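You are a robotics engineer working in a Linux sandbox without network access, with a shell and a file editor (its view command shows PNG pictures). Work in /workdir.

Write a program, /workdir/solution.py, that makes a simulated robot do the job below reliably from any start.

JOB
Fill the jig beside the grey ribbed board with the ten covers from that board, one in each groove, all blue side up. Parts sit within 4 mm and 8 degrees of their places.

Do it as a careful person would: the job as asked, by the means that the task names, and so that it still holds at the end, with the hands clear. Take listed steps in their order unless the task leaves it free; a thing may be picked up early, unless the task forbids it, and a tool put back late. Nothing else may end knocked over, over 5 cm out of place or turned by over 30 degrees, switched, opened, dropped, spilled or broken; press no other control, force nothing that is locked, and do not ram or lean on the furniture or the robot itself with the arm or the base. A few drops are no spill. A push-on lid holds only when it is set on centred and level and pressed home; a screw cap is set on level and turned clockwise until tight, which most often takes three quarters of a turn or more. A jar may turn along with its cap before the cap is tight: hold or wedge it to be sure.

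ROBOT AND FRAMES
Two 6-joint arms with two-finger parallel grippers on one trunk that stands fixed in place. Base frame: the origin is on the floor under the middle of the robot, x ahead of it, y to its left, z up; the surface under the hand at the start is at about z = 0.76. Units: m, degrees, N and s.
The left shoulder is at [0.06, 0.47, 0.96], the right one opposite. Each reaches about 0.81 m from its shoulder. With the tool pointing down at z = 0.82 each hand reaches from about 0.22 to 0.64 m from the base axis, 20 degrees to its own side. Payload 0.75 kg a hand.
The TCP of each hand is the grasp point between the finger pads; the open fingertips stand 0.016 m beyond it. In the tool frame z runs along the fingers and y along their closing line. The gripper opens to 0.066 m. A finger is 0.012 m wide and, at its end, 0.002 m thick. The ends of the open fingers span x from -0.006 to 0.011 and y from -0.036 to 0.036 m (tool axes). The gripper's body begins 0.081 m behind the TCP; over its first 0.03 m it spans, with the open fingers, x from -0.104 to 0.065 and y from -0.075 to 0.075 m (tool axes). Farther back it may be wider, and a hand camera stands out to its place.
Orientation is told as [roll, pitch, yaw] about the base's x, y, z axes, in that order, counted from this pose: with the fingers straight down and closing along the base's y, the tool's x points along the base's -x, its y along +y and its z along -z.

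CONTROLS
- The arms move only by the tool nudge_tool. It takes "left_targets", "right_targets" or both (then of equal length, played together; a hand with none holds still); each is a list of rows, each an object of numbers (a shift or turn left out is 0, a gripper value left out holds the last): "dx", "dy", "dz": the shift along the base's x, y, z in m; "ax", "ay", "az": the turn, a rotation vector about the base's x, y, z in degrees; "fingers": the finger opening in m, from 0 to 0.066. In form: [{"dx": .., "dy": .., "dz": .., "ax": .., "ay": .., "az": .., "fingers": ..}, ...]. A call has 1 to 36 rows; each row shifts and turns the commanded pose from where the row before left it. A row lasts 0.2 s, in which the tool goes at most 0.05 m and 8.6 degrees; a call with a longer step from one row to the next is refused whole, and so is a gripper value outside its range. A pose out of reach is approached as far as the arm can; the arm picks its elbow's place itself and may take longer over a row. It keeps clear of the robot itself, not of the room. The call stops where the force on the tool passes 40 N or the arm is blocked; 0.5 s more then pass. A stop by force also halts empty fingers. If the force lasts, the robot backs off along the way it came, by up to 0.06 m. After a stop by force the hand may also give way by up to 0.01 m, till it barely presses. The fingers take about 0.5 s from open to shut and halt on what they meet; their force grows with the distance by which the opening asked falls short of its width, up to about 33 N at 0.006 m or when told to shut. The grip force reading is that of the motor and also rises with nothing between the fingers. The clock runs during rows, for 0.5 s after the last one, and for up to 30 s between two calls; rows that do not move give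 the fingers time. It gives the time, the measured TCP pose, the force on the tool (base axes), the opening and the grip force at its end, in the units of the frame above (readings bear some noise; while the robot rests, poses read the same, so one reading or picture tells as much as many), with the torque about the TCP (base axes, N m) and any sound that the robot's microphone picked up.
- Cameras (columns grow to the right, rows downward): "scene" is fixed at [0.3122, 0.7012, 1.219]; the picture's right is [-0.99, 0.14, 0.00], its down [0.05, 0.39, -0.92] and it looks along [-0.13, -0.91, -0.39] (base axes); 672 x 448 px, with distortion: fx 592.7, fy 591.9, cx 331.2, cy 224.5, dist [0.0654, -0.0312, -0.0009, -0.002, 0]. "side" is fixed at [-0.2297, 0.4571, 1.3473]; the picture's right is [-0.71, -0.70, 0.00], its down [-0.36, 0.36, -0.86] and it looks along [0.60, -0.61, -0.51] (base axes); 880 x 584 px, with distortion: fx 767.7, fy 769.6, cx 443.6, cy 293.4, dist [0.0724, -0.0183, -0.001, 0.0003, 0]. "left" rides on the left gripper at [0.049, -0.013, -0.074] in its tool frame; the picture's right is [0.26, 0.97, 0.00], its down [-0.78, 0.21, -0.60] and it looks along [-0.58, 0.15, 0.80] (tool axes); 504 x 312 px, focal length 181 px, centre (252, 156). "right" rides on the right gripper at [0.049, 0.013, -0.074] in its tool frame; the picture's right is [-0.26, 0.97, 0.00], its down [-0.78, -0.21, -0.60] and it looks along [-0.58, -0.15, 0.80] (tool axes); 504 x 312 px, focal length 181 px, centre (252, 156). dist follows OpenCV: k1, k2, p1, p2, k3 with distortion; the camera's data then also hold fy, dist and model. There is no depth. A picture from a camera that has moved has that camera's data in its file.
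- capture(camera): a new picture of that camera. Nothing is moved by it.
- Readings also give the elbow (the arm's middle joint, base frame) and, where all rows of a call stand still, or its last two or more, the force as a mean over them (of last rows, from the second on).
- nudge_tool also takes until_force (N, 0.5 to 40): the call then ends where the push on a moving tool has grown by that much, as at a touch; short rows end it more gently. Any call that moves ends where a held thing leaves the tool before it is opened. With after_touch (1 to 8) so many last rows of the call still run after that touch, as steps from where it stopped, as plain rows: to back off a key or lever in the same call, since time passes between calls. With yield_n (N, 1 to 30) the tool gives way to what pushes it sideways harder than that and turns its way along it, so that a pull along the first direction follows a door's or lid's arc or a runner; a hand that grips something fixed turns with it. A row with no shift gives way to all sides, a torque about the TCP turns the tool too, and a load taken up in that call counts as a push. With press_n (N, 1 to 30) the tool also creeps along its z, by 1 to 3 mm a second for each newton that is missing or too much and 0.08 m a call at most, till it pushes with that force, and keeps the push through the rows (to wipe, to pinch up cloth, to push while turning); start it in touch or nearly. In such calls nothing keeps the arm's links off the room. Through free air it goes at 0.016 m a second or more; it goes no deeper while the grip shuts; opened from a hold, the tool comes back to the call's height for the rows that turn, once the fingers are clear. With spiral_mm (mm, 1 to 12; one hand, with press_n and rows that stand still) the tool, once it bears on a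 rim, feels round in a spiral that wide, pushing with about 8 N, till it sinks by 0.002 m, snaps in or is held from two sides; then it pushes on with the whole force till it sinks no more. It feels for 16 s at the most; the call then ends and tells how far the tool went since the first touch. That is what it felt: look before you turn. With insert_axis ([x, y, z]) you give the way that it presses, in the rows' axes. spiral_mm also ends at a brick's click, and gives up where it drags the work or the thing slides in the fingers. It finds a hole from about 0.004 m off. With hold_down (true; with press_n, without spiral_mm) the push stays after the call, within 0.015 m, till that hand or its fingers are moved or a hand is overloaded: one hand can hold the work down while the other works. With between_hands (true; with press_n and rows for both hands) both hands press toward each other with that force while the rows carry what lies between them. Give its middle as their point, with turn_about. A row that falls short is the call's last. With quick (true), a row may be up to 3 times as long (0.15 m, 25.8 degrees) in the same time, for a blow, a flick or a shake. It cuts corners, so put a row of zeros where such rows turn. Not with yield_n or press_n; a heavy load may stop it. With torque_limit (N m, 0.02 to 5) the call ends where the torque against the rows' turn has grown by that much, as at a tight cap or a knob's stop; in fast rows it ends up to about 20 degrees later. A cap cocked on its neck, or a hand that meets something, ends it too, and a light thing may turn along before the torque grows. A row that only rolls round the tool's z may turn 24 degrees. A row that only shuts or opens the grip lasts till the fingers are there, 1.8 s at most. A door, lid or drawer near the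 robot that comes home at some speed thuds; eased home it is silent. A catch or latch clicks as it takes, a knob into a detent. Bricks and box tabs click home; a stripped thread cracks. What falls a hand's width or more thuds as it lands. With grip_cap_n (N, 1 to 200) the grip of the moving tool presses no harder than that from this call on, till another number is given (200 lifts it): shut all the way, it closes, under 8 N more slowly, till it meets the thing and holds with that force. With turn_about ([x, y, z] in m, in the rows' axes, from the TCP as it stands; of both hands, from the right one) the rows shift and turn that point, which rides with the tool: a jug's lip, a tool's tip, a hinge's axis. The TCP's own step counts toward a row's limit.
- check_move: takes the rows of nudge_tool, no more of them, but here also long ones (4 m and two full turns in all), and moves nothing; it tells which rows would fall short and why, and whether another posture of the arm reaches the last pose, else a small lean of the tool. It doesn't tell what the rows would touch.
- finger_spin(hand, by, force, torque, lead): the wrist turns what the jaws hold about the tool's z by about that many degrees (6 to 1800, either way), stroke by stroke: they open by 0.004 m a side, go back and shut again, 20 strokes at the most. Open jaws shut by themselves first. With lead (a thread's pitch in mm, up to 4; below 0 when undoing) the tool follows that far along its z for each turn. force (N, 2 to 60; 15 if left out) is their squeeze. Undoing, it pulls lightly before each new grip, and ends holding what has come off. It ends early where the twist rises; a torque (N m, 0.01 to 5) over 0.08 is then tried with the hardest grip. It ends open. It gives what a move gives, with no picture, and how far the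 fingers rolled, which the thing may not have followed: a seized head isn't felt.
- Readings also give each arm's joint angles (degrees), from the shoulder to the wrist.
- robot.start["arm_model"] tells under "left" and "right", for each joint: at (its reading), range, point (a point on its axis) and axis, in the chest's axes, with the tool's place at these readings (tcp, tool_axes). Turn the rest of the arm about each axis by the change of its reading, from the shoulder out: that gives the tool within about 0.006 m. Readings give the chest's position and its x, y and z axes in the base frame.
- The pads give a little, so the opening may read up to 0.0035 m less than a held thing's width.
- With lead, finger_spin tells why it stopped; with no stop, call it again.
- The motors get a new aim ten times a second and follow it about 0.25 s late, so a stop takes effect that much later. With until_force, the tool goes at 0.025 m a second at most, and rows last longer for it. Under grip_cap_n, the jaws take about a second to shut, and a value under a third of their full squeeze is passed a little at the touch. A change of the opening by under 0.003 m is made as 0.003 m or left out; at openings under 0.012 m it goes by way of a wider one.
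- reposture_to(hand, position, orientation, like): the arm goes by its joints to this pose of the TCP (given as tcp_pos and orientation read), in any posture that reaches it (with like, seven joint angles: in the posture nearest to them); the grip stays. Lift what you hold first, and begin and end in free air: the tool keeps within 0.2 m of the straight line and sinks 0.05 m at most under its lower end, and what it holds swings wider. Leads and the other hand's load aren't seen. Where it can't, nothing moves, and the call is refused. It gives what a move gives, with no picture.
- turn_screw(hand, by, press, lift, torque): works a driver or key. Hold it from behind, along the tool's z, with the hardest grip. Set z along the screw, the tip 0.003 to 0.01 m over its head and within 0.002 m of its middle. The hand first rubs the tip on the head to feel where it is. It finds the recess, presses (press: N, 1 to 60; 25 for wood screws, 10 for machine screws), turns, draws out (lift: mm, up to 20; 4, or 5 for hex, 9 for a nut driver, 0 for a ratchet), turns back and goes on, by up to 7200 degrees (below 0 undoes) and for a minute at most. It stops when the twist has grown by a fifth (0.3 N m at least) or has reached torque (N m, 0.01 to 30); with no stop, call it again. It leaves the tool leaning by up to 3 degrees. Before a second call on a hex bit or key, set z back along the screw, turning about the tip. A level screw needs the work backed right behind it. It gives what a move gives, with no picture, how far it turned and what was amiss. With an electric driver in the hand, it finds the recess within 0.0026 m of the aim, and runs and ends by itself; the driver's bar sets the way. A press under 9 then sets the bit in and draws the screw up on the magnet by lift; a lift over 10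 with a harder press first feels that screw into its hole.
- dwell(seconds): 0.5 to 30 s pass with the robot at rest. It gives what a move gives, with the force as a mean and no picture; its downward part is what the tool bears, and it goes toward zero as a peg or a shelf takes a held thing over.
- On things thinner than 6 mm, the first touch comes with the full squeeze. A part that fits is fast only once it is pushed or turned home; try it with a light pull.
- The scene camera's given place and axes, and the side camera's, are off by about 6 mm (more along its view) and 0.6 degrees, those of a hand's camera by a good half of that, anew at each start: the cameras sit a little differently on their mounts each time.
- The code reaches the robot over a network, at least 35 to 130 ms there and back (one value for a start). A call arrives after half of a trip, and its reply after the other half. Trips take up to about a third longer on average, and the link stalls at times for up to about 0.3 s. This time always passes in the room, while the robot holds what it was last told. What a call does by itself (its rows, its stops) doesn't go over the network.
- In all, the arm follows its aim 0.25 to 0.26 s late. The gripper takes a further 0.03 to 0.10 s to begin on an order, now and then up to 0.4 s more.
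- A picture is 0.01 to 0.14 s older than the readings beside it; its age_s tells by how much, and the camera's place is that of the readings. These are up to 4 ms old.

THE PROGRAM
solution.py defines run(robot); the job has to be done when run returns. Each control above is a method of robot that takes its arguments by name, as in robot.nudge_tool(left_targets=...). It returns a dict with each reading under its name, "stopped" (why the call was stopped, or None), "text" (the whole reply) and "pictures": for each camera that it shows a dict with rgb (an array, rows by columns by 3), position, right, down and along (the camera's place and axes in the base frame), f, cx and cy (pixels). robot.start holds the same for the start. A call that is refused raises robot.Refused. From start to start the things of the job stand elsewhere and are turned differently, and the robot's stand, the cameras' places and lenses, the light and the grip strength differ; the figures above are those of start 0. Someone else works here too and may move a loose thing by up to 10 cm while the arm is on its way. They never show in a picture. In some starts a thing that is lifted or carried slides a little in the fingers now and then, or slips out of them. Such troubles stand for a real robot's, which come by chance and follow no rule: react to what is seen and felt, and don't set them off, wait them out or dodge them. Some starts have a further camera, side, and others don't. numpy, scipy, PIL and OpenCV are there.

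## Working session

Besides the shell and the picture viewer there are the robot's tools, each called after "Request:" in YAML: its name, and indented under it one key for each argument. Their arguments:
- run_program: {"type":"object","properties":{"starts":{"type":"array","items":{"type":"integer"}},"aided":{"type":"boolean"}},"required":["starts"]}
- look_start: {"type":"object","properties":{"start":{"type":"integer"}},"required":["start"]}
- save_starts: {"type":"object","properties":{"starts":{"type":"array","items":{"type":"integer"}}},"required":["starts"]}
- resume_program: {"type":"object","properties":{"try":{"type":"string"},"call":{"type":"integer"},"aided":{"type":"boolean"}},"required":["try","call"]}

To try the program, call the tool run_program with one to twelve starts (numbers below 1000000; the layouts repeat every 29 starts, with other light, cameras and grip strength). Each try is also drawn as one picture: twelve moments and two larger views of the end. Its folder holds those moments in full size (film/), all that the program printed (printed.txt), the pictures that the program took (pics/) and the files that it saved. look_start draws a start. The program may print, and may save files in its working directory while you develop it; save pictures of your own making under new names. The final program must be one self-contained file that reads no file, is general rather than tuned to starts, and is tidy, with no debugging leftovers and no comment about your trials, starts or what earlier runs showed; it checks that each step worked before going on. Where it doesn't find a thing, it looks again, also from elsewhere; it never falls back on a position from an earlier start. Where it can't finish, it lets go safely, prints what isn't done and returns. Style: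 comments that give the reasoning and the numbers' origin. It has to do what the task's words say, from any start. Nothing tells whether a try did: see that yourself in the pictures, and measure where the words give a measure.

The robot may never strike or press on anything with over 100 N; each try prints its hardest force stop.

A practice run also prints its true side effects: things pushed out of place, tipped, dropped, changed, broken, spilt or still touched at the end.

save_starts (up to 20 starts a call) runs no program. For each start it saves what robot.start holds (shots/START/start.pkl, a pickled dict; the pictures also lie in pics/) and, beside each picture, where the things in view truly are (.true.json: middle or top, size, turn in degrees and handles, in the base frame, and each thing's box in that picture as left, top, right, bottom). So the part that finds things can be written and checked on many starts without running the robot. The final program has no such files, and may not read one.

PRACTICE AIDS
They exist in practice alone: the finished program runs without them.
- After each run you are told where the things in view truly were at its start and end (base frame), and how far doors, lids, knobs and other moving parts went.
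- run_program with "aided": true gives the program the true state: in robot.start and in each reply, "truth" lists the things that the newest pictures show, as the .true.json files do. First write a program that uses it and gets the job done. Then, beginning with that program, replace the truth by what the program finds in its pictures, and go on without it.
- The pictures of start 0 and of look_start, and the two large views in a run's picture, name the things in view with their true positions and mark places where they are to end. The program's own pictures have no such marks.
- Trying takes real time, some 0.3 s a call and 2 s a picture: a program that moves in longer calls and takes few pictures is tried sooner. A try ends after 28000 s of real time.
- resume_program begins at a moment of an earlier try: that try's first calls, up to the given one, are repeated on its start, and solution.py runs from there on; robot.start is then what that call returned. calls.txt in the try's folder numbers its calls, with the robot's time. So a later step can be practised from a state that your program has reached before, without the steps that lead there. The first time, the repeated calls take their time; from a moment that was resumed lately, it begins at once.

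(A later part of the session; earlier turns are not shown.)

```bash
cd /workdir && wc -l src/*.py && head -c 29000 src/50_job.py
```

```text
   59 src/10_geom.py
  466 src/30_vision.py
  295 src/40_arm.py
  791 src/50_job.py
   41 src/90_dev.py
 1652 total


# ---------------------------------------------------------------------------
# The job
# ---------------------------------------------------------------------------

HOVER = 25 * MM          # the last look before a grip or a release is taken from this far
PICK_WIDTH = 24 * MM     # 5 mm to spare on each side, and the neighbours are 26 mm away
RELEASE_WIDTH = 15.5 * MM  # the least that is over 3 mm more than a grip; smaller changes aren't made directly
FINGER_ROOM = 2.7 * MM   # under the fingertips as they let go: the pads end 1 mm beyond what shows of them
COMB_WIDTH = 26 * MM     # takes in a cover that has ridden up to the crest between two grooves
PRESS_WIDTH = 8 * MM     # both fingertips are on one cover's face
HANDOVER_WIDTH = 45 * MM
GRIP_OFFSET = 9 * MM     # off the middle: clear of the ribs, and with room for the other hand
HAND_GAP = 19 * MM       # between two hands on one cover; their fingertips are 10 mm wide
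LEANS = np.arange(-30, 31, 5) * DEG   # about the closing line; 15 degrees give 55 mm more reach
MOST_STEPS = 300         # a blue cover takes two steps and an orange one five, so about 40 in all
MOST_SETBACKS = 30       # room for every cover to slip, and for each to be hard to pick up again
MOST_PRESSES = 4         # on one cover; if it still seems rolled then, the pictures mislead
MOST_ROLL = 7.5 * DEG    # rolls are seen to about 3 degrees; up to 10 a cover rights itself, from 14 it stays
DETOUR = 25              # what putting a cover down and taking it up again counts, like degrees of lean
# Scores of spot_on_jig, for orange and for blue: what a tidy jig stays under, and what a cover gives even in glare.
SURE_ON_JIG, FAINT_ON_JIG = (0.6, 0.12), (0.12, 0.05)
HALF_TURN = spin(z=np.pi)
BENCH = [np.array([x, y]) for x in (0.3, 0.45) for y in np.arange(-0.3, 0.31, 0.15)]   # places to search
MAT_SPOTS = [pose((x, y, TABLE), (0, 0, np.pi / 2))
             for x in np.arange(0.28, 0.44, 0.03) for y in np.arange(-0.09, 0.1, 0.03)]


class Cover:
    """A cover whose frame lies in its rim, with z toward the side that the hand sees."""

    def __init__(self, T, blue):
        self.pose, self.blue = T, blue
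        self.gripped_at = T     # for one in the fingers: where it was before it may have slid
        self.by_ends = False    # to be gripped so, instead of by its sides
        self.deep = False       # so far between the fingers that it would fall too far into its groove
        self.set_aside = False  # to be put down, so that the hand is free to look round

    def corners(self):
        depth = -COVER_THICK if self.blue else COVER_THICK
        return apply(self.pose, [[x, y, z] for x in (-33 * MM, 33 * MM) for y in (-7 * MM, 7 * MM) for z in (0, depth)])


def grasp(blue, lean, offset=GRIP_OFFSET):
    """The tip's pose in a cover's frame. The pads have to span the 2.3 mm of straight wall at the rim,
    but in the jig each millimetre beyond that adds to the cover's fall."""
    depth = 2.5 * MM - 2.5 * MM * abs(np.sin(lean)) if blue else 1.2 * MM
    return shift(offset, 0, -depth) @ FINGERS_DOWN @ spin(y=lean)


def grasps(blue):
    return np.array([grasp(blue, lean) for lean in LEANS])


def end_grasp(lean):
    """The same for a grip by the two ends, with the fingertips' lower corners on the centre line."""
    return spin(z=np.pi / 2) @ FINGERS_DOWN @ spin(y=lean) @ shift(np.clip(lean / (10 * DEG), -1, 1) * 3 * MM)


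def both_ways(poses):
    """Each pose, and next to it the same turned by half a turn."""
    return np.array([T @ turn for T in poses for turn in (np.eye(4), HALF_TURN)]).reshape(-1, 4, 4)


def within(T, half, points):
    return (np.abs(apply(inv(T), points)[..., :2]) < half).all(-1)


def distance(T, point):
    return np.linalg.norm(T[:2, 3] - point[:2])


def fingertips(tip, width, inner=COVER_HALF[1] + MM):
    """Points under the ends of both fingers, on their way from this opening in to a cover's sides."""
    return apply(tip, [[x, side * y, 0] for x in np.linspace(-4.6 * MM, 5.5 * MM, 5) for side in (1, -1)
                       for y in np.linspace(inner, width / 2 + 3 * MM, 4)])


class Job:
    def __init__(self, robot):
        self.robot = robot
        self.left, self.right = self.arms = Arm(robot, "left"), Arm(robot, "right")
        self.board = self.jig = None
        self.loose = []                # covers that lie about; those on the board move with it
        self.filled = np.zeros(len(GROOVES), bool)    # with a cover, blue side up
        self.askew = np.zeros(len(GROOVES), bool)     # which is rolled
        self.presses = np.zeros(len(GROOVES), int)
        self.parked = set()
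        self.taken_spots = []          # resting places that turned out not to be free
        self.misses = []               # (arm, place) of grips that failed
        self.views = []                # the last inspection's pictures, each with the jig's pose in it
        self.phantoms = []             # places where what looked like a cover couldn't be picked up
        self.stock_taken = self.upset = self.done = False
        self.setbacks = 0
        self.last_place = np.array([0.33, 0.0])   # where the hand was at the last setback

    def other(self, arm):
        return self.right if arm is self.left else self.left

    def park(self, arm):
        if arm not in self.parked:
            arm.pass_through(shift(0.31, 0.38 * arm.outward, 1.0) @ FINGERS_DOWN)
            self.parked.add(arm)

    def use(self, arm):
        """The arms share the middle of the bench, so only one works there at a time."""
        self.park(self.other(arm))
        self.parked.discard(arm)

    # What lies where

    def on_board(self, T):
        return within(self.board, BOARD_HALF + 10 * MM, T[:3, 3])

    def on_jig(self, T):
        return self.jig is not None and within(self.jig, JIG_HALF, T[:3, 3])

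    def cluttered(self):
        return any(self.on_jig(cover.pose) for cover in self.loose)

    def sunk(self, T):
        """Whether a cover at T lies lengthwise in a groove."""
        return within(self.jig, [6 * MM, JIG_HALF[1] - 9 * MM], T[:3, 3]) and abs(np.sin(heading(T) - heading(self.jig))) < 0.14

    def in_groove(self, cover):
        """The same for a loose cover; a blue one in a groove wouldn't count as loose."""
        return not cover.blue and self.sunk(cover.pose)

    def hide_jig(self, picture):
        """Orange covers are told by their outline, which the jig's own edges would mimic."""
        picture.hide(apply(self.jig, list(itertools.product(*zip(-JIG_HALF - MM, JIG_HALF + MM), (0, TABLE - JIG_TOP)))))

    def seat(self, groove):
        return self.jig @ shift(0, GROOVES[groove], SEAT)

    def ground(self, points, without=None):
        """The height of what lies under each point, leaving out a cover at the given pose."""
        height = np.full(points.shape[:-1], TABLE)
        height[within(self.board, BOARD_HALF, points)] = TABLE + 3 * MM
        for x in (-57, -19, 19, 57):
            height[within(self.board @ shift(x * MM), [2.5 * MM, 96 * MM], points)] = BOARD_TOP
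        if self.jig is not None:
            height[within(self.jig, JIG_HALF, points)] = JIG_TOP
            for groove in np.flatnonzero(self.filled):
                height[within(self.seat(groove), COVER_HALF + MM, points)] = JIG_TOP + SEAT
        for cover in self.loose:
            if cover is not without:
                under = within(cover.pose, COVER_HALF, points)
                height[under] = np.maximum(height[under], cover.pose[2, 3] + (0 if cover.blue else COVER_THICK))
        return height

    def resting(self, picture, T, blue, without):
        """The pose of a cover seen at T if it rests on what lies under it: it bridges the
        two supports, one on each side of its middle, that hold the middle highest."""
        T = pose(T[:3, 3], (0, 0, heading(T)))
        s = np.arange(0.5, 28, 1) * MM
        ahead, behind = (self.ground(apply(T, np.outer(s * side, [1, 0, 0])), without) for side in (1, -1))
        slope = (ahead[:, None] - behind) / (s[:, None] + s)
        middle = behind + slope * s - 0.002 * np.abs(slope)
        best = np.unravel_index(middle.argmax(), middle.shape)
        return picture.along_ray(T, middle[best] + blue * COVER_THICK) @ spin(y=-np.arctan(slope[best]))

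    def measure(self, picture, T, blue, without=None):
        """The cover at about pose T, or None if no cover's outline is there."""
        for _ in range(2):
            fit = fit_cover(picture, self.resting(picture, T, blue, without), blue,
                            picture.spread(4 * MM, 6 * DEG, 0.5 * MM, 1 * DEG))
            T = fit.pose
        note("    cover", blue, T[:3, 3] / MM, round(heading(T) / DEG), fit.count, round(fit.share, 2))  # DEV
        # A cover fills 40 % of this rectangle; the edge of an orange jig fills far more.
        alone = blue or picture.shares(T, COVER_HALF + 6 * MM)[3] < 0.58
        # Highlights can take up much of the outline, but only on the mat does glare look like a cover.
        sure = fit.count >= 18 and fit.share > (0.45 if self.on_board(T) else 0.65)
        return Cover(T, blue) if sure and alone else None

    def gather(self, picture, around, half, wanted, colours=(True, False)):
        """Note the covers in a rectangle that aren't known yet."""
        for blue in colours:
            for T in spot_covers(picture, flat(around, BOARD_TOP + 2 * MM), half, blue):
                cover = wanted(T) and self.measure(picture, T, blue)
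                if cover and self.is_new(cover.pose):
                    self.loose.append(cover)

    def is_new(self, T):
        phantom = sum(distance(T, place) < 10 * MM for place in self.phantoms) >= 2 and not self.on_board(T)
        return not phantom and not any(within(known.pose, [25 * MM, 9 * MM], T[:3, 3])
                                       and abs(np.sin(heading(T) - heading(known.pose))) < 0.35 for known in self.loose)

    def missing(self):
        return len(GROOVES) - self.filled.sum() - len(self.loose)

    def see_board(self, arm, picture, point, radius):
        if self.board is None:
            riders, fits = [], find_boards(picture, shift(*point), radius, 90, [])
        else:
            riders = [cover for cover in self.loose if self.on_board(cover.pose)]
            parts = [resting_part(inv(self.board) @ cover.pose, cover.blue) for cover in riders
                     if abs(cover.pose[2, 3] - BOARD_TOP - cover.blue * COVER_THICK) < MM and cover.pose[2, 2] > np.cos(2 * DEG)]
            fits = find_boards(picture, shift(*point) @ spin(z=heading(self.board)), radius, 45, parts)
        if not fits:
            return False
        board = flat(arm.level(picture, max(fits, key=lambda fit: fit.count), BOARD_TOP), BOARD_TOP)
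        for cover in riders:
            cover.pose = board @ inv(self.board) @ cover.pose
        self.board = board
        note("  board", board[:3, 3] / MM, round(heading(board) / DEG, 1))  # DEV
        return True

    def see_jig(self, arm, picture, point, radius):
        """Other jigs stand on the bench too: ours is the empty one nearest the board, and is then followed."""
        if self.jig is None:
            last = self.board
            fits = [fit for fit in find_jigs(picture, shift(*point), radius, 90, [])
                    if picture.shares(fit.pose, JIG_HALF - 8 * MM)[2] < 0.05]
        else:
            last, parts = self.jig, [seated_part(groove) for groove in np.flatnonzero(self.filled & ~self.askew)]
            fits = [fit for fit in find_jigs(picture, shift(*point) @ spin(z=heading(last)), radius, 60, parts)
                    if distance(fit.pose, last[:2, 3]) < 0.16]
        if not fits:
            return False
        fit = max(fits, key=lambda fit: fit.count - 0.5 * distance(fit.pose, last[:2, 3]) / MM)
        self.jig = flat(arm.level(picture, fit, JIG_TOP), JIG_TOP)
        note("  jig", self.jig[:3, 3] / MM, round(heading(self.jig) / DEG, 1))  # DEV
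        return True

    def track_board(self, arm, picture):
        """From close by: where the board was, or where someone has moved it."""
        return any(self.see_board(arm, picture, self.board[:2, 3], radius) for radius in (0.04, 0.13))

    def track_jig(self, arm, picture):
        return any(self.see_jig(arm, picture, self.jig[:2, 3], radius) for radius in (0.04, 0.13))

    def overview(self, point, height, arm=None):
        """A picture from above a point. The fingers hide least just ahead of the camera."""
        arm = arm or (self.left if point[1] > 0 else self.right)
        self.use(arm)
        ahead = np.array([min(point[0], 0.47), point[1]]) - arm.shoulder[:2]
        tips = arm.shoulder[:2] + unit(ahead) * min(np.linalg.norm(ahead) - 0.35 * height, 0.51)
        view = pose((*tips, TABLE + height), (0, 0, np.arctan2(ahead[1], ahead[0]))) @ FINGERS_DOWN
        arm.go(view, None if arm.held else OPEN)
        return arm, self.look(arm)

    def seek(self, see, guess, arm=None):
        """Look for the board or the jig where it should be, then farther and farther from there.
        An arm that is given holds a cover, and keeps it low."""
        for point in [guess] + sorted(BENCH, key=lambda point: np.linalg.norm(point - guess)):
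            viewer, picture = self.overview(point, 0.12 if arm else 0.23, arm)
            if see(viewer, picture, point, 0.15):
                return picture
        raise Setback("the board or the jig isn't to be seen")

    def point_at(self, place, offset, back):
        """The arm and the tip's pose, in the frame of a place, that point at it with least effort."""
        options = [(arm, lean, turn @ shift(offset) @ FINGERS_DOWN @ spin(y=lean) @ shift(z=-back))
                   for arm in self.arms for turn in (np.eye(4), HALF_TURN) for lean in LEANS]
        arm, _, tip = min(options, key=lambda option: option[0].effort(place @ option[2]) + abs(option[1]) / DEG)
        self.use(arm)
        return arm, tip

    def view_jig(self, along, back):
        """A picture of the jig from over a point along it, with its middle in the part that the fingers leave free."""
        for _ in range(3):
            arm, tip = self.point_at(self.jig @ shift(y=along), 15 * MM, back)
            arm.go(self.jig @ shift(y=along) @ tip, OPEN)
            picture, was = arm.look(), self.jig
            if not self.track_jig(arm, picture):
                self.seek(self.see_jig, self.jig[:2, 3])
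            elif distance(self.jig, was[:2, 3]) < 0.03:
                return picture
        raise Setback("the jig isn't to be seen from close above")

    def inspect_jig(self):
        """Which grooves are filled, and which covers are rolled; any other cover there counts as loose."""
        def rolls(picture, grooves):
            """A row for each groove: the roll weighted by its sureness, and that weight."""
            found = np.zeros((len(GROOVES), 2))
            for groove in grooves:
                roll, doubt = fit_roll(picture, self.jig, groove) or (0, np.inf)
                found[groove] = roll / doubt ** 2, 1 / doubt ** 2
            return found

        self.filled[:] = self.askew[:] = False
        self.loose = [cover for cover in self.loose if not (cover.blue and self.on_jig(cover.pose))]
        self.views = [(self.view_jig(0, 0.1), self.jig)]
        picture = copy.deepcopy(self.views[0][0])
        blue = np.array([picture.shares(self.seat(groove), COVER_HALF - [6 * MM, 2 * MM])[2] for groove in range(len(GROOVES))])
        seen = rolls(picture, np.flatnonzero(blue > 0.5))
        self.filled = seen[:, 1] > 0
        for groove in np.flatnonzero(self.filled):
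            picture.hide(Cover(self.seat(groove), True).corners())
        self.gather(picture, self.jig, JIG_HALF + 10 * MM, lambda T: not self.on_board(T), [True])
        # Other blue that lies lengthwise in a groove is a cover that is rolled, or half hidden by one that is.
        self.loose = [cover for cover in self.loose if not (cover.blue and self.sunk(cover.pose))]
        # A roll shows best at a slant, so each half of the jig is seen from over the other.
        for end in (-1, 1):
            self.views.append((self.view_jig(end * 40 * MM, 0.04), self.jig))
            seen += rolls(self.views[-1][0], np.flatnonzero(self.filled & (end * GROOVES < 0)))
        self.askew = np.abs(seen[:, 0]) > MOST_ROLL * seen[:, 1]
        for T in spot_on_jig(self.views, True, blue > 0.3, SURE_ON_JIG[True]):
            T = self.jig @ T
            if self.on_jig(T) and not self.sunk(T) and self.is_new(T):
                self.loose.append(Cover(T, True))
        tipped = [groove for groove in self.grooves() if blue[groove] > 0.3]
        self.filled[tipped] = self.askew[tipped] = True
        note(" filled", self.filled.astype(int), "askew", np.flatnonzero(self.askew), "rolls", seen[:, 0] / np.maximum(seen[:, 1], 1e-9) / DEG)  # DEV

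    def take_stock(self):
        """Find all ten covers: in the jig, on the board, or else on the mat."""
        self.loose = []
        if self.jig is not None:
            self.inspect_jig()
        # The hand's cameras see the bench in front of the robot from about its middle.
        guess = np.array([0.36, 0.08]) if self.board is None else self.board[:2, 3]
        picture = self.seek(self.see_board, guess)
        if distance(self.board, guess) > 0.05:
            picture = self.seek(self.see_board, self.board[:2, 3])
        self.gather(picture, self.board, BOARD_HALF + 10 * MM, self.on_board)
        if self.jig is None:
            self.seek(self.see_jig, self.board[:2, 3] - [0, 0.18])

        if self.missing() > 0:
            if not self.views:
                self.inspect_jig()
            if not self.cluttered():   # else more may show once the jig is cleared
                self.search()
        self.stock_taken = True
        note(" stock", len(self.loose), self.filled.sum(), [(c.blue, (c.pose[:3, 3] / MM).round()) for c in self.loose if not self.on_board(c.pose)])  # DEV

    def search(self):
        """Look for covers that have fallen: on the jig, where they hardly show, or on the mat."""
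        def search_jig(least):
            for blue in (False, True):
                for T in spot_on_jig(self.views, blue, self.filled, least[blue]):
                    T = self.jig @ T
                    if self.missing() > 0 and self.on_jig(T) and self.is_new(T):
                        self.loose.append(Cover(T, blue))

        search_jig(SURE_ON_JIG)
        for point in [self.last_place] + sorted(BENCH, key=lambda point: np.linalg.norm(point - self.last_place)):
            if self.missing() <= 0:
                return
            arm, picture = self.overview(point, 0.16)
            margin = 0 if self.see_jig(arm, picture, self.jig[:2, 3], 0.04) else 15 * MM
            self.hide_jig(picture)

            # Covers in trays and other jigs aren't ours: a stray one has mat round it.
            def stray(T):
                return (not self.on_board(T) and not within(self.jig, JIG_HALF + margin, T[:3, 3])
                        and picture.shares(T, COVER_HALF + 12 * MM)[1] > 0.25)

            self.gather(picture, shift(*point), np.full(2, 0.13), stray)
        if self.missing() > 0:
            self.phantoms = []
            search_jig(FAINT_ON_JIG)

    def look(self, arm):
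        """A picture. If the hand holds a cover, its place in the fingers is measured anew, as it may slide."""
        picture = arm.look()
        if arm.held:
            expected = picture.tip @ arm.held.gripped_at
            pivot = inv(arm.held.gripped_at)[:3, 3] * [1, 0, 0]
            # The jaws fix the cover across; it can only slide and swing between them.
            spread = [5 * MM, 0.4 * MM, (2.5 if arm.held.deep else 1.2) * MM, 1 * DEG, 4 * DEG, 0.7 * DEG]
            fits = [fit_cover(picture, expected, arm.held.blue, spread, expected @ shift(x * MM) @ spin(y=a * DEG), pivot)
                    for x, a in ((0, 0), (-5, 0), (5, 0), (0, -10), (0, 10))]
            fit = max(fits, key=lambda fit: fit.count + 2 * (fit is fits[0]))
            note("   held", gap(np.eye(4), inv(expected) @ fit.pose) / np.repeat([MM, DEG], 3), "tip in cover", inv(inv(picture.tip) @ fit.pose)[:3, 3] / MM, fit.count, round(fit.share, 2), fit.doubt / np.repeat([MM, DEG], 3))  # DEV
            if fit.count >= 15:
                arm.held.pose = inv(picture.tip) @ fit.pose
                slid = gap(expected, fit.pose)
                if np.linalg.norm(slid[:3]) > 2.5 * MM or np.linalg.norm(slid[3:]) > 4 * DEG:
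                    arm.held.gripped_at = arm.held.pose
            picture.hide(apply(picture.tip, arm.held.corners()))
        return picture

    # Planning

    def grooves(self):
        """The grooves that are still empty and have nothing lying over them."""
        def free(groove):
            line = apply(self.seat(groove), np.outer(np.linspace(-30, 30, 13) * MM, [1, 0, 0]))
            return not any(within(cover.pose, COVER_HALF + 5 * MM, line).any() for cover in self.loose)

        return [groove for groove in np.flatnonzero(~self.filled) if free(groove)]

    def to_straighten(self):
        return np.flatnonzero(self.askew & (self.presses < MOST_PRESSES))

    def spots(self):
        """Free resting places for a cover: on the board's ribs, or on the mat."""
        def free(T):
            area = apply(T, [[x * MM, y * MM, 0] for x in range(-42, 43, 7) for y in range(-24, 25, 6)])
            return self.ground(area).max() <= T[2, 3] + MM and all(distance(T, spot) > 0.02 for spot in self.taken_spots)

        slots = [self.board @ shift(x, y) for x in ROWS for y in SLOTS]
        return [T for T in slots + MAT_SPOTS if free(T)]

    def to_grooves(self, arm, grips):
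        """The effort for each free groove, both ways round (rows), and each grip (columns)."""
        return arm.effort(both_ways([self.seat(groove) for groove in self.grooves()])[:, None] @ grips)

    def to_spots(self, arm, grips, spots):
        """The same for resting places, counting in the way from there to the jig with the better arm."""
        places, onward = both_ways(spots)[:, None] @ shift(z=COVER_THICK), np.full(len(spots), 2e3)
        for helper in self.arms:
            rest = self.to_grooves(helper, grasps(True)).min(0, initial=1e3) + np.abs(LEANS) / DEG
            ways = (helper.effort(places @ grasps(True)) + rest).reshape(-1, 2 * len(LEANS))
            onward = np.minimum(onward, ways.min(1))
        # On the ribs the fingertips have more room than on the mat.
        on_mat = places[:, 0, 2, 3] < BOARD_TOP
        return arm.effort(places @ grips) + (DETOUR + np.repeat(onward, 2) + 5 * on_mat)[:, None]

    def onward(self, arm):
        """For each lean, the effort from a blue cover in this hand to the jig."""
        grips = grasps(True)
        ways = np.vstack([self.to_grooves(arm, grips), self.to_spots(arm, grips, self.spots())])
        return ways.min(0, initial=3e3) + np.abs(LEANS) / DEG

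    def choose(self):
        """The easiest cover to deal with next, with the arm, the way round and the lean to take it."""
        onward = {arm: self.onward(arm) for arm in self.arms}
        options = []
        for cover in self.loose:
            # One that lies over the jig is in the way of the others.
            urgency = 500 * within(self.jig, JIG_HALF + 5 * MM, cover.pose[:3, 3])
            missed = [arm for arm, place in self.misses if distance(cover.pose, place) < 0.02]
            # With no room beside it, a cover is taken by its ends, and with none there either it waits for
            # the others to go. A grip can spare about half its depth. Every third try is made the other way.
            spare = (1 if cover.blue else 2.2) * MM
            beside, beyond = (max(min(grip[0] for grip in self.grips(cover, by_ends, 0)) - spare, 0) for by_ends in (False, True))
            urgency -= 40 * min(beside, beyond) / MM
            cover.by_ends = (self.in_groove(cover) or beyond < beside) != (len(missed) % 3 == 2)
            grips = np.array([end_grasp(lean) for lean in LEANS]) if cover.by_ends else grasps(cover.blue)
            for arm in self.arms:
                rest = onward[arm] if cover.blue else np.abs(LEANS) / DEG + 4 * DETOUR + onward[self.other(arm)].min()
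                ways = both_ways([cover.pose])
                effort = arm.effort(ways[:, None] @ grips) + rest
                way, lean = np.unravel_index(effort.argmin(), effort.shape)
                options.append((effort[way, lean] + 30 * missed.count(arm) - urgency, arm, cover, ways[way], LEANS[lean]))
        effort, arm, cover, cover.pose, lean = min(options, key=lambda option: option[0])
        if effort == np.inf:
            raise Setback("no loose cover is within reach")
        note("choose", arm.side, cover.blue, cover.pose[:3, 3] / MM, round(heading(cover.pose) / DEG), "lean", round(lean / DEG), "effort", round(effort))  # DEV
        return arm, cover, lean

    # Handling

    def lacking(self, cover, tip, width):
        """By how much the hand would have to be higher for its fingers to clear what lies round a cover."""
        backs = [apply(tip, finger_corners(width + MM, side, range(2, 17, 2))) for side in (1, -1)]
        points = np.vstack([fingertips(tip, width, COVER_HALF[0 if width == OPEN else 1] + MM), *backs])
        return max((self.ground(points, cover) + 0.4 * MM - points[:, 2]).max(), 0)

    def grips(self, cover, by_ends, lean):
        """The grips of one kind on a cover, each as what it lacks, the tip's pose and the opening."""
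        if by_ends:
            # A groove keeps a cover within 2 mm of its middle.
            centring = -0.6 * (inv(self.jig) @ cover.pose)[0, 3] * self.in_groove(cover) * self.jig[:3, 0]
            middle = shift(*centring) @ cover.pose @ shift(z=-2.5 * MM if cover.blue else -1.2 * MM)
            grips = [(middle @ shift(y=y * MM) @ end_grasp(lean), OPEN) for y in (0, -2.5, 2.5)]
        else:
            grips = [(cover.pose @ grasp(cover.blue, lean, x * MM) @ shift(y=y * MM), PICK_WIDTH - narrower * MM)
                     for x in range(-24, 25, 3) for y, narrower in ((0, 0), (0, 5), (-1, 5), (1, 5))]
        return [(self.lacking(cover, tip, width), tip, width) for tip, width in grips]

    def clear_grip(self, cover, lean, last=None):
        """A grip and an opening with which the fingers touch nothing but the cover; at best the last one."""
        grips = self.grips(cover, cover.by_ends, lean)
        best = last if last is not None else grips[0][1] if cover.by_ends else cover.pose @ grasp(cover.blue, lean)
        rise, tip, width = min(grips, key=lambda grip: grip[0] + 0.04 * (distance(grip[1], best[:2, 3]) - grip[2]))
        return shift(z=min(rise, 2.2 * MM)) @ tip, width

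    def find_again(self, arm, cover):
        """Measure a cover from just above it, with the hand levelled by what the cover lies on."""
        picture = arm.look()
        if self.on_board(cover.pose):
            if not self.track_board(arm, picture):
                raise Setback("the board isn't where it was")
        elif within(self.jig, JIG_HALF + 40 * MM, cover.pose[:3, 3]):
            on_jig = inv(self.jig) @ cover.pose
            if self.track_jig(arm, picture):
                cover.pose = self.jig @ on_jig
            elif self.on_jig(cover.pose):
                raise Setback("the jig isn't where it was")
        if self.on_jig(cover.pose):
            near = spot_on_jig([(picture, self.jig)], cover.blue, self.filled, FAINT_ON_JIG[cover.blue],
                               flat(inv(self.jig) @ cover.pose, 0), np.full(2, 12 * MM), 20)
            seen = near and Cover(self.resting(picture, self.jig @ near[0], cover.blue, cover), cover.blue)
            note("    on jig", near and (near[0][:3, 3] / MM, round(heading(near[0]) / DEG)))  # DEV
        else:
            if not cover.blue:
                self.hide_jig(picture)
            near = spot_covers(picture, cover.pose, np.full(2, 20 * MM), cover.blue, 30)
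            seen = self.measure(picture, min(near, key=lambda T: distance(T, cover.pose[:2, 3]), default=cover.pose),
                                cover.blue, cover)
        if not seen:
            raise Setback("a cover isn't where it was")
        cover.pose = seen.pose
        return picture

    def feel_height(self, arm, cover, tip, width):
        """Where pictures don't give the hand's height, touch the ground with the fingers on both sides of the cover."""
        def room(tip):
            points = fingertips(tip, width, width / 2)
            return (points[:, 2] - self.ground(points, cover)).min()

        for beyond in (3 * MM, 6 * MM, 9 * MM):
            arm.press(shift(z=-room(tip) - beyond) @ tip, width)
            note("  felt", beyond / MM, room(arm.tip) / MM)  # DEV
            if room(arm.tip) > 1.8 * MM - beyond:
                arm.lift -= room(arm.tip)
                arm.doubt, arm.levelled_at =
```

```bash
cd /workdir && tail -c +29001 src/50_job.py; cat src/90_dev.py; cat build.py
```

```text
 np.array([0.4 * MM, arm.doubt[1]]), arm.tip
                break
        arm.withdraw([0, 0, HOVER])

    def pick(self, arm, cover, lean):
        self.use(arm)
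        self.misses.append((arm, cover.pose[:2, 3]))
        self.phantoms.append(cover.pose[:2, 3])
        # One from the jig is set aside, as it may have hidden others; so the grip on it can as well be deep.
        from_jig = within(self.jig, JIG_HALF + 20 * MM, cover.pose[:3, 3]) and not self.on_board(cover.pose)
        felt = missed = False
        tip, width = self.clear_grip(cover, lean)
        for _ in range(8):
            arm.go(shift(z=HOVER) @ tip, width)
            was = cover.pose
            picture = self.find_again(arm, cover)
            tip, width = self.clear_grip(cover, lean, cover.pose @ inv(was) @ tip)
            away = gap(shift(z=HOVER) @ tip, arm.tip)
            note("  away", away / np.repeat([MM, DEG], 3))  # DEV
            if np.linalg.norm(away[:3]) > 10 * MM or np.linalg.norm(away[3:]) > 8 * DEG:
                continue
            if picture.doubt[0] > 1.1 * MM and not felt:
                self.feel_height(arm, cover, tip, width)
                felt = True
                continue
            deeper = 1.2 * MM * (missed or from_jig and cover.blue)
            arm.settle(shift(z=-deeper) @ tip, [2 * MM, (0.8 if cover.by_ends else 1.5) * MM, 0.6 * MM], width)
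            arm.set_fingers(0.0)
            note("  shut", arm.width, apply(inv(tip), arm.tip[:3, 3]) / MM)  # DEV
            # The hand may rise while the fingers shut, which leaves them too high on the cover.
            if arm.grips_cover() and (deeper or arm.tip[2, 3] < tip[2, 3] + 1.2 * MM):
                break
            arm.set_fingers(width)
            arm.withdraw([0, 0, HOVER])
            if missed:
                raise Setback("the fingers don't close on a cover")
            missed = True
        else:
            raise Setback("the hand doesn't get above the cover")
        self.loose.remove(cover)
        arm.held = (Cover if cover.by_ends else centred)(inv(arm.tip) @ cover.pose, cover.blue)
        if from_jig:
            arm.held.set_aside, self.stock_taken = True, False
        arm.withdraw([0, 0, HOVER])
        del self.misses[-1], self.phantoms[-1]
        self.look(arm)

    def release_pose(self, arm, place):
        """The tip's pose that holds the cover right over a place, with it and the fingertips just clear."""
        tip = place @ inv(arm.held.pose)
        points = fingertips(tip, RELEASE_WIDTH)
        return shift(z=max((self.ground(points) + FINGER_ROOM - points[:, 2]).max(), MM)) @ tip

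    def let_go(self, arm):
        arm.held = None
        arm.set_fingers(RELEASE_WIDTH if arm.width < RELEASE_WIDTH else OPEN)
        arm.withdraw([0, 0, HOVER])

    def fill(self, arm, groove, way):
        """Only 2 mm are left between seated covers, too little for a finger. So the cover is let go
        with its belly in the groove's mouth and the fingertips just above its neighbours."""
        def target():
            return self.release_pose(arm, self.seat(groove) @ (HALF_TURN if way else np.eye(4)))

        note("fill", arm.side, groove, way)  # DEV
        arm.go(shift(z=HOVER) @ target())
        for attempt in range(9):
            if not self.track_jig(arm, self.look(arm)):
                raise Setback("the jig isn't where it was")
            tip = target()
            if arm.effort(tip, FULL_REACH) == np.inf:
                return
            miss = gap(np.eye(4), inv(self.seat(groove)) @ arm.tip @ inv(tip) @ self.seat(groove))
            note("  miss", miss / np.repeat([MM, DEG], 3), "fall", round(((tip @ arm.held.pose)[2, 3] - JIG_TOP - SEAT) / MM, 1))  # DEV
            if (np.abs(miss) < np.r_[2 * MM, 1.1 * MM, 0.8 * MM, 4 * DEG, 4 * DEG, 1.5 * DEG] * (1 + attempt / 10)).all():
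                break
            if np.linalg.norm(miss[:2]) > 12 * MM or np.linalg.norm(miss[3:]) > 8 * DEG:
                arm.go(shift(z=HOVER) @ tip)
            elif not arm.settle(tip, [1.6 * MM, 0.8 * MM, 0.6 * MM]) and arm.tip[2, 3] > tip[2, 3] + 1.2 * MM:
                raise Setback("something is in the way over a groove")
        else:
            raise Setback("the cover doesn't come to its groove")
        self.let_go(arm)
        self.filled[groove] = True
        picture = arm.look()
        if not self.track_jig(arm, picture):
            raise Setback("the jig doesn't look as it should")
        for near in np.flatnonzero(self.filled & (np.abs(GROOVES - GROOVES[groove]) < 20 * MM)):
            if near == groove or picture.shares(self.seat(near), COVER_HALF)[0] > 0.7:
                roll, doubt = fit_roll(picture, self.jig, near) or (np.inf, 0)
                if abs(roll) > MOST_ROLL + 1.5 * doubt and self.presses[near] < MOST_PRESSES:
                    raise Setback("a cover may not lie level in its groove")

    def straighten(self, groove):
        """Friction keeps a rolled cover so. The fingers close just above its neighbours, which pushes its
        raised edge back into the groove; then both fingertips, side by side on its face, press it level."""
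        note("straighten", groove)  # DEV
        self.presses[groove] += 1
        arm, tip = self.point_at(self.seat(groove), 0, 0)
        tip = shift(z=-fingertips(tip, PRESS_WIDTH)[:, 2].min()) @ tip
        for height in (HOVER, 10 * MM):
            arm.go(self.seat(groove) @ shift(z=height) @ tip, COMB_WIDTH)
            if not self.track_jig(arm, arm.look()):
                raise Setback("the jig isn't where it was")
        arm.settle(self.seat(groove) @ shift(z=2 * MM) @ tip, [3 * MM, 0.8 * MM, 0.5 * MM])
        arm.set_fingers(COMB_WIDTH / 2)
        note("  combed", arm.width, apply(inv(self.seat(groove) @ tip), arm.tip[:3, 3]) / MM)  # DEV
        arm.look()  # DEV
        arm.settle(self.seat(groove) @ shift(z=6 * MM) @ tip, [3 * MM, 0.6 * MM, MM], PRESS_WIDTH)
        arm.press(self.seat(groove) @ shift(z=-2 * MM) @ tip, PRESS_WIDTH)
        note("  pressed", apply(inv(self.seat(groove) @ tip), arm.tip[:3, 3]) / MM)  # DEV
        arm.withdraw([0, 0, HOVER])

    def put_down(self, arm, spot):
        """Leave the cover on a resting place, from where either arm can take it."""
        def place():
            return spot @ shift(z=arm.held.blue * COVER_THICK)

        note("put", arm.side, spot[:3, 3] / MM)  # DEV
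        arm.go(shift(z=HOVER) @ place() @ inv(arm.held.pose))
        picture = self.look(arm)
        if self.on_board(spot):
            on_board = inv(self.board) @ spot
            if not self.track_board(arm, picture):
                self.seek(self.see_board, self.board[:2, 3], arm)
                return
            spot = self.board @ on_board
            if distance(place() @ inv(arm.held.pose), arm.tip[:2, 3]) > 15 * MM:
                return
            _, _, blue, orange = picture.shares(spot, COVER_HALF + [3 * MM, 12 * MM])
            free = blue + orange < 0.1
        else:
            self.track_board(arm, picture) or self.track_jig(arm, picture)
            _, mat, blue, _ = picture.shares(spot, COVER_HALF + [8 * MM, 14 * MM])
            free = mat + blue > 0.9 and mat > 0.3
        if not free:
            self.taken_spots.append(spot[:2, 3])
            return
        cover = Cover(place(), arm.held.blue)
        arm.settle(self.release_pose(arm, cover.pose), [2 * MM, 2 * MM, MM])
        self.let_go(arm)
        self.loose.append(cover)

    def turn_over(self, giver):
        """The hands meet level and face to face, so the taker gets the cover from its blue side."""
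        taker = self.other(giver)
        self.parked.clear()
        note("turn over", giver.side)  # DEV
        # 0.14 m up, the grippers' bodies clear the bench by 0.06 m.
        meeting = shift(0.35, np.clip(self.board[1, 3], -0.02, 0.12), TABLE + 0.14) @ spin(x=-np.pi / 2)
        if giver is self.right:
            meeting = meeting @ spin(y=np.pi)
        giver.go(meeting @ inv(giver.held.pose))
        self.look(giver)
        face = giver.tip @ giver.held.pose @ spin(y=np.pi)
        offset = np.clip(HAND_GAP - inv(giver.held.pose)[0, 3], GRIP_OFFSET, 20 * MM)
        # Seen against the other hand, the cover's distance is only known to 5 mm, so reach well past it.
        grip = grasp(True, 0, offset) @ shift(z=7.5 * MM)

        taker.go(face @ grip @ shift(z=-0.1), HANDOVER_WIDTH)
        spread = np.array([15 * MM, 15 * MM, 12 * MM, 3 * DEG, 4 * DEG, 6 * DEG])
        for stand_off in (60 * MM, 25 * MM):
            taker.settle(face @ grip @ shift(z=-stand_off), np.full(3, 5 * MM), back=30 * MM)
            picture = taker.look()
            starts = spot_covers(picture, face, np.full(2, 30 * MM), True, 18) + [face]
            fit = max((fit_cover(picture, face, True, spread, T) for T in starts), key=lambda fit: fit.count)
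            note("  face", gap(np.eye(4), inv(face) @ fit.pose) / np.repeat([MM, DEG], 3), fit.count, round(fit.share, 2), fit.doubt / np.repeat([MM, DEG], 3))  # DEV
            if fit.count < 20 or fit.share < 0.6:
                raise Setback("the cover isn't to be seen in the other hand")
            face, spread = fit.pose, np.hypot(fit.doubt, np.repeat([3 * MM, 0.5 * DEG], 3))
        taker.settle(face @ grip, [2 * MM, 1.2 * MM, 1.2 * MM], back=30 * MM)
        held = centred(inv(taker.tip) @ face, True)
        taker.set_fingers(0.0)
        if not taker.grips_cover():
            raise Setback("the second hand didn't close on the cover")
        giver.held, taker.held, held.deep = None, held, True
        giver.set_fingers(HANDOVER_WIDTH)
        giver.withdraw(-0.06 * giver.tip[:3, 2])
        self.use(taker)
        self.look(taker)

    def deliver(self, arm):
        if not (arm.held.blue or arm.held.set_aside):
            return self.turn_over(arm)
        self.use(arm)
        grip, spots = inv(arm.held.pose)[None], self.spots()
        direct, detour = self.to_grooves(arm, grip), self.to_spots(arm, grip, spots)
        if not (arm.held.deep or arm.held.set_aside) and direct.min(initial=np.inf) < detour.min(initial=np.inf):
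            self.fill(arm, self.grooves()[direct.argmin() // 2], direct.argmin() % 2)
        elif detour.min(initial=np.inf) < np.inf:
            self.put_down(arm, both_ways(spots)[detour.argmin()])
        else:
            raise Setback("there is no place within reach for the cover")

    def back_off(self):
        """After a setback: the commands are set anew, and the hands draw back from whatever they are at."""
        reply = self.robot.dwell(seconds=0.5)
        for arm in self.arms:
            arm.read(reply)
            arm.take_over()
        for arm in sorted(self.arms, key=lambda arm: arm.held is not None):
            if arm not in self.parked:
                level = arm.tip[2, 2] > -0.5
                if arm.held:
                    arm.held.set_aside = True
                else:
                    arm.set_fingers(HANDOVER_WIDTH if level else max(arm.width, RELEASE_WIDTH))
                arm.withdraw(-0.05 * arm.tip[:3, 2] if level else [0, 0, HOVER])

    def step(self):
        """Do the next thing that the job needs."""
        holder = next((arm for arm in self.arms if arm.held), None)
        if holder:
            self.deliver(holder)
        elif not self.stock_taken:
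            self.take_stock()
        elif len(self.to_straighten()) and not self.cluttered():
            self.straighten(self.to_straighten()[0])
            self.inspect_jig()
        elif self.filled.all() and not len(self.to_straighten()):
            self.inspect_jig()
            self.done = self.filled.all() and not len(self.to_straighten())
        elif self.loose:
            self.pick(*self.choose())
        else:
            raise Setback("a cover is missing")

    def leave(self, patient):
        """Put down what is held, on a resting place while there is patience, and take the hands away."""
        for arm in self.arms:
            if arm.held and patient:
                arm.held.set_aside = True
                return self.deliver(arm)
        for arm in self.arms:
            if arm.held:
                arm.go(pose((*arm.tip[:2, 3], JIG_TOP + 10 * MM), (0, 0, heading(arm.tip @ FINGERS_DOWN))) @ FINGERS_DOWN)
                self.let_go(arm)
        for arm in self.arms:
            self.park(arm)

    def attempt(self, action, *arguments):
        """After a setback the hands draw back first, and then stock is taken anew."""
        try:
            if self.upset:
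                self.back_off()
                self.upset = False
            action(*arguments)
        except Setback as setback:
            print(f"Setback: {setback}.")
            self.stock_taken, self.upset, self.setbacks = False, True, self.setbacks + 1
            self.last_place = next((arm.tip[:2, 3] for arm in self.arms if arm not in self.parked), self.last_place)

    def work(self):
        for arm in self.arms:
            arm.take_over()
        for _ in range(MOST_STEPS):
            if not self.done and self.setbacks < MOST_SETBACKS:
                self.attempt(self.step)
        for tries in range(10):
            if len(self.parked) < len(self.arms):
                self.attempt(self.leave, tries < 5)
        self.report()

    def report(self):
        undone = [f"groove {groove + 1} has no cover with its blue side up" for groove in np.flatnonzero(~self.filled)]
        undone += [f"the cover in groove {groove + 1} may not lie level" for groove in np.flatnonzero(self.askew)]
        undone += [f"the {arm.side} hand isn't clear of the work" for arm in self.arms if arm not in self.parked]
        if not (self.done or undone):
            undone = ["the last look at the jig"]
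        print("Not done: " + "; ".join(undone) + "." if undone else "All ten covers lie in the jig, blue side up.")


def centred(T, blue):
    """A cover at T in the tip frame, once the jaws have shut on it: midway between them and square to them."""
    return Cover(shift(T[0, 3], 0, T[2, 3]) @ FINGERS_DOWN @ spin(y=np.arctan2(T[2, 0], -T[0, 0])), blue)


def run(robot):
    Job(robot).work()


import pickle as _pk, copy as _cp, time as _tm
np.set_printoptions(precision=1, suppress=True, linewidth=220)
_SPY = []; INJECT = 0; DROPS = 3; SEED = 0
def note(*a): print(f'[{len(_SPY[0].log) if _SPY else 0}]', *a)
def trace(p):
    s = _SPY[0]; s.pics += 1
    s.log[-1][2]['state'] = dict(tip=p.tip.copy(), mount=p.mount.copy(), doubt=np.array(p.doubt))
    note('  picture', s.pics, s.log[-1][1]['camera'])
class Spy:
    """Development only: records calls and replies."""
    def __init__(s, r): s._r = r; s.log = []; s.start = r.start; s.Refused = r.Refused; s.pics = s.drops = 0; s.last = {k: v for k, v in r.start.items() if k != "pictures"}; s.rng = np.random.default_rng(int(abs(r.start["left_tcp_pos"][0] * 1e4 + r.start["right_tcp_pos"][1] * 7e5)) + SEED)
    def __getattr__(s, name):
        f = getattr(s._r, name)
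        def call(**kw):
            side = 'left' if 'left_targets' in kw else 'right'
            rows = kw.get(side + '_targets', []); L = s.last
            k = s.rng.geometric(INJECT) if INJECT and s.drops < DROPS else 99
            if k <= len(rows) and len(rows) > 3 and 'fingers' not in rows[0] and .0085 < L[side + '_width'] < .015 and L[side + '_gripper_force'] > 5:
                rows = [dict(r) for r in rows[:k]]; rows[max(k - 2, 0)]['fingers'] = .02
                f(**{side + '_targets': rows}); d = f(**{side + '_targets': [dict(fingers=0)] * 3})
                d['injected'] = True; s.drops += 1; note('inject')
                s.log.append((name, {side + '_targets': rows}, dict(L, pictures=None)))
            else: d = f(**kw)
            if 'left_width' in d: s.last = {k: v for k, v in d.items() if k != 'pictures'}
            e = {k: v for k, v in d.items() if k not in ('pictures',)}
            if d.get('pictures'):
                e['pictures'] = {c: dict(p, rgb=cv2.imencode('.png', p['rgb'])[1]) for c, p in d['pictures'].items()}
            s.log.append((name, _cp.deepcopy(kw), e)); return d
        return call
_run = run
def run(robot):
    spy = Spy(robot); _SPY[:] = [spy]
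    try: _run(spy)
    except BaseException:
        import traceback; print(traceback.format_exc())
    finally:
        _pk.dump((spy.start, spy.log), open('log.pkl', 'wb'))
        print('cpu', _tm.process_time())
        print('\n' * 4000)
import sys
final = 'final' in sys.argv
parts = ['10_geom', '30_vision', '40_arm', '50_job'] + ([] if final else ['90_dev'])
s = ''.join(open(f'src/{p}.py').read() for p in parts)
for a in sys.argv[1:]:
    if a.endswith('.py'): s += open(a).read()
if final: s = ''.join(l for l in s.splitlines(True) if not l.rstrip().endswith('# DEV'))
compile(s, 'solution.py', 'exec')
open('solution.py', 'w').write(s)
print(len(s.splitlines()), 'lines')
```

```bash
cd /workdir && cat m15.py m21.py m20.py; ls ds | wc -l; ls ds | head -80 | tr '\n' ' '; ls; cat x11.py
```

```text
"""data set of blue strays on seated covers: three views each, levelled"""
from dv import *
import re,glob
class Stub:
    def level(s,p,f,h):
        turn=spin(*np.cross(f.pose[:3,2],[0,0,1]));pv=shift(*p.tip[:3,3]);ch=pv@turn@inv(pv);rise=h-(ch@f.pose)[2,3]
        p.tip=shift(z=rise)@ch@p.tip;p.doubt=np.array([f.doubt[2],f.doubt[3:5].max()]);return shift(z=rise)@ch@f.pose
def sets(name):
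    R=Run(name);L=[l for l in open(f'runs/{name}/printed.txt') if l.strip()];out=[];views=[];pic=None
    for l in L:
        m=re.search(r'picture (\d+)',l)
        if m: pic=int(m[1])
        m=re.search(r'  jig \[([^\]]*)\] (\S+)',l)
        if m: views.append((pic,pose(np.array(m[1].split(),float)*MM,(0,0,float(m[2])*DEG))))
        m=re.search(r' filled \[([^\]]*)\]',l)
        if m:
            filled=np.array(m[1].split(),int)>0;V=[]
            for k,J in views[-3:]:
                p=R.pic(k);fits=find_jigs(p,J,.04,60,[seated_part(g) for g in np.flatnonzero(filled)])
                if not fits: break
                f=max(fits,key=lambda f:f.count-.5*distance(f.pose,J[:2,3])/MM);V.append((p,flat(Stub().level(p,f,JIG_TOP),JIG_TOP)))
            else:
                tr=next((p.truth for p,_ in V if any('number eight' in t['name'] for t in p.truth or [])),None)
                if not tr: continue
                J=next(pose((*t['centre'][:2],JIG_TOP),(0,0,t['yaw']*DEG)) for t in tr if 'number eight' in t['name']);J=like_pose(J,V[0][1])
                C=[(*(apply(inv(J),t['centre'])/MM),(t['yaw']-heading(J)/DEG+90)%180-90,t['tilt']) for t in tr if 'moulded' in t['name']]
                out.append(dict(name=name,pic=views[-3][0],views=V,filled=filled,covers=np.array([c for c in C if abs(c[0])<55 and abs(c[1])<105]).reshape(-1,5)))
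    return out
if __name__=='__main__':
    for a in sys.argv[1:]:
        for d in sorted(glob.glob(f'runs/{a}*')):
            D=sets(d[5:])
            for s in D:
                for p,_ in s['views']:
                    p.truth=None;p.us=p.debug=None
                    for k in ('rgb','blurred','classes','known','clear'): setattr(p,k,getattr(p,k).astype(np.float16))
            pickle.dump(D,open(f'ds/{d[5:]}.pkl','wb'));print(d,len(D),flush=True)
def load(*pats):
    D=[s for a in pats for f in sorted(glob.glob(f'ds/{a}*')) for s in pickle.load(open(f,'rb'))]
    for s in D:
        for p,_ in s['views']:
            for k in ('rgb','blurred','classes','known','clear'): setattr(p,k,getattr(p,k).astype(np.float32))
    return D
from m15 import *
D=[s for s in load('025_start27','025_start8','025_start20','023_start16') if ((s['covers'][:,4]>8)&(s['covers'][:,4]<20)).any()]
print(len(D));ims=[]
for s in [D[i] for i in (0,1,2,7,8,-3)]:
    C=s['covers'];C=C[(C[:,4]>5)&(C[:,4]<60)];print(s['name'],s['pic'],C.round(1).tolist(),[apply(inv(J),p.camera[:3,3]).round(3).tolist() for p,J in s['views']])
    for p,J in s['views']:
        x,y=np.meshgrid(np.arange(-22,22,1)*MM,np.arange(-78,78,.3)*MM,indexing='ij')
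        px=p.project(apply(J@shift(z=2*MM),np.dstack([x,y,0*x])))
        a=p.sample(p.raw.astype(np.float32),px,cv2.INTER_CUBIC);k=p.sample(p.known,px)>.99
        prof=(a*k[...,None]).sum(0)/np.maximum(k.sum(0),1)[:,None]
        im=np.full((170,len(prof),3),255,np.uint8);im[:30]=prof.clip(0,255)[None]
        for g in GROOVES/MM+7.4: cv2.line(im,(int((g+78)/.3),30),(int((g+78)/.3),170),(220,220,220))
        for c in C: cv2.putText(im,str(int(c[4])),(int((c[1]+78)/.3)-10,20),0,.5,(0,0,0),1)
        for ch,col in ((0,(255,0,0)),(2,(0,0,255))): cv2.polylines(im,[np.c_[np.arange(len(prof)),168-prof[:,ch]*.52].astype(np.int32)],False,col,1,cv2.LINE_AA)
        ims.append(im)
mont(ims,'v/a.png',cols=3,z=1)
"""all true rolls of covers in grooves over aided runs (stable = seen in a capture)"""
from dv import *
import glob,collections
for d in sorted(glob.glob('runs/0[12]*')):
    try: st,log=pickle.load(open(d+'/log.pkl','rb'))
    except Exception: continue
    jig=None;seen=collections.OrderedDict()
    for i,(n,kw,r) in enumerate(log):
        tr=r.get('truth') or []
        for t in tr:
            if 'number eight' in t['name']: jig=pose((*t['centre'][:2],JIG_TOP),(0,0,t['yaw']*DEG))
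        if n!='capture' or jig is None: continue
        for t in tr:
            if 'moulded' not in t['name']: continue
            x,y,z=apply(inv(jig),t['centre'])/MM;a=(t['yaw']-heading(jig)/DEG+90)%180-90
            if abs(x)<5 and abs(y)<75 and z<2.5 and abs(a)<4 and 2<t['tilt']<60:
                seen.setdefault((int(np.abs(GROOVES/MM-y).argmin()),t['tilt']),[]).append(i+1)
    if seen: print(d[5:],[(g,a,v[0],v[-1]) for (g,a),v in seen.items()])
14
023_start1.pkl 023_start11.pkl 023_start14.pkl 023_start16.pkl 023_start3.pkl 023_start5.pkl 024_start12.pkl 024_start2.pkl 024_start27.pkl 024_start42.pkl 025_start16.pkl 025_start20.pkl 025_start27.pkl 025_start8.pkl a1.py
a2.py
a3.py
a4.py
a5.py
a6.py
b1.py
b10.py
b2.pkl
b2.py
b3.py
b4.py
b5.py
b6.pkl
b6.py
b7.py
b8.py
b9.py
base.py
build.py
c2.py
crop.py
d1.py
d2.py
d3.py
ds
ds1.txt
ds2.txt
dv.py
e1.py
e2.py
e3.py
e4.py
e5.py
ed.py
f1.py
g1.py
g1_015_start1.pkl
g1_015_start5.pkl
g2.py
g3.py
h1.py
inj.py
jigset.pkl
k1.py
k2.py
k3.py
k4.py
k5.py
k6.py
k7.py
k8.py
k9.py
kin.py
ld.py
lg.py
m1.py
m10.py
m11.py
m12.py
m13.py
m14.py
m15.py
m16.py
m17.py
m18.py
m19.py
m2.py
m20.py
m21.py
m3.py
m4.py
m5.py
m6.py
m7.py
m8.py
m9.py
mont.py
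pics
plot.py
pv.py
rect.py
resume.py
rolls.npy
runs
shots
sm.py
solution.py
src
src_015
src_019
src_023
start0
tab.py
th.py
tr.py
truth.py
v
vis0.py
vis1.py
vis2.py
x1.py
x10.py
x11.py
x2.py
x3.py
x4.py
x5.py
x6.py
x8.py
x9.py

def _run(robot):
    job = Job(robot); rng = robot.rng
    for arm in job.arms: arm.take_over()
    while not job.done and job.setbacks < 8:
        job.attempt(job.step)
    note('FILLED', job.done)
    if not job.done: return
    def tilts():
        for n, kw, r in robot.log[::-1]:
            tr = r.get('truth') or []
            J = [t for t in tr if 'number eight' in t['name']]
            if J:
                jig = pose(J[0]['centre'], (0, 0, J[0]['yaw'] * DEG))
                if jig[:3, 0] @ job.jig[:3, 0] < 0: jig = jig @ HALF_TURN
                out = np.zeros(10)
                for t in tr:
                    p = apply(inv(jig), t['centre'])
                    if 'moulded' in t['name'] and abs(p[0]) < .02 and abs(p[1]) < .08: out[np.abs(GROOVES - p[1]).argmin()] = t['tilt']
                return out
    for k in range(10):
        try:
            T = tilts()
            todo = [(g, 0) for g in np.flatnonzero(T > 13)] + [(g, rng.choice([-1, 1])) for g in rng.permutation(np.flatnonzero(T < 5))[:4]]
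            for g, side in sorted(todo):
                if side == 0: job.straighten(g); continue
                arm, tip = job.point_at(job.seat(g), 0, 0)
                tip = shift(z=-fingertips(tip, PRESS_WIDTH)[:, 2].min()) @ tip
                arm.go(job.seat(g) @ shift(0, side * 4.5 * MM, 10 * MM) @ tip, 0.0)
                job.track_jig(arm, arm.look())
                d = rng.uniform(.3, 1.6)
                arm.settle(job.seat(g) @ shift(0, side * 4.5 * MM, 3 * MM) @ tip, [3 * MM, .6 * MM, .6 * MM])
                arm.press(job.seat(g) @ shift(0, side * 4.5 * MM, (.3 - d) * MM) @ tip, 0.0)
                arm.withdraw([0, 0, 10 * MM])
                note('POKE', g, side, round(d, 1))
            job.inspect_jig(); note('TILTS', tilts())
        except Setback as e:
            print(e); job.back_off()
```

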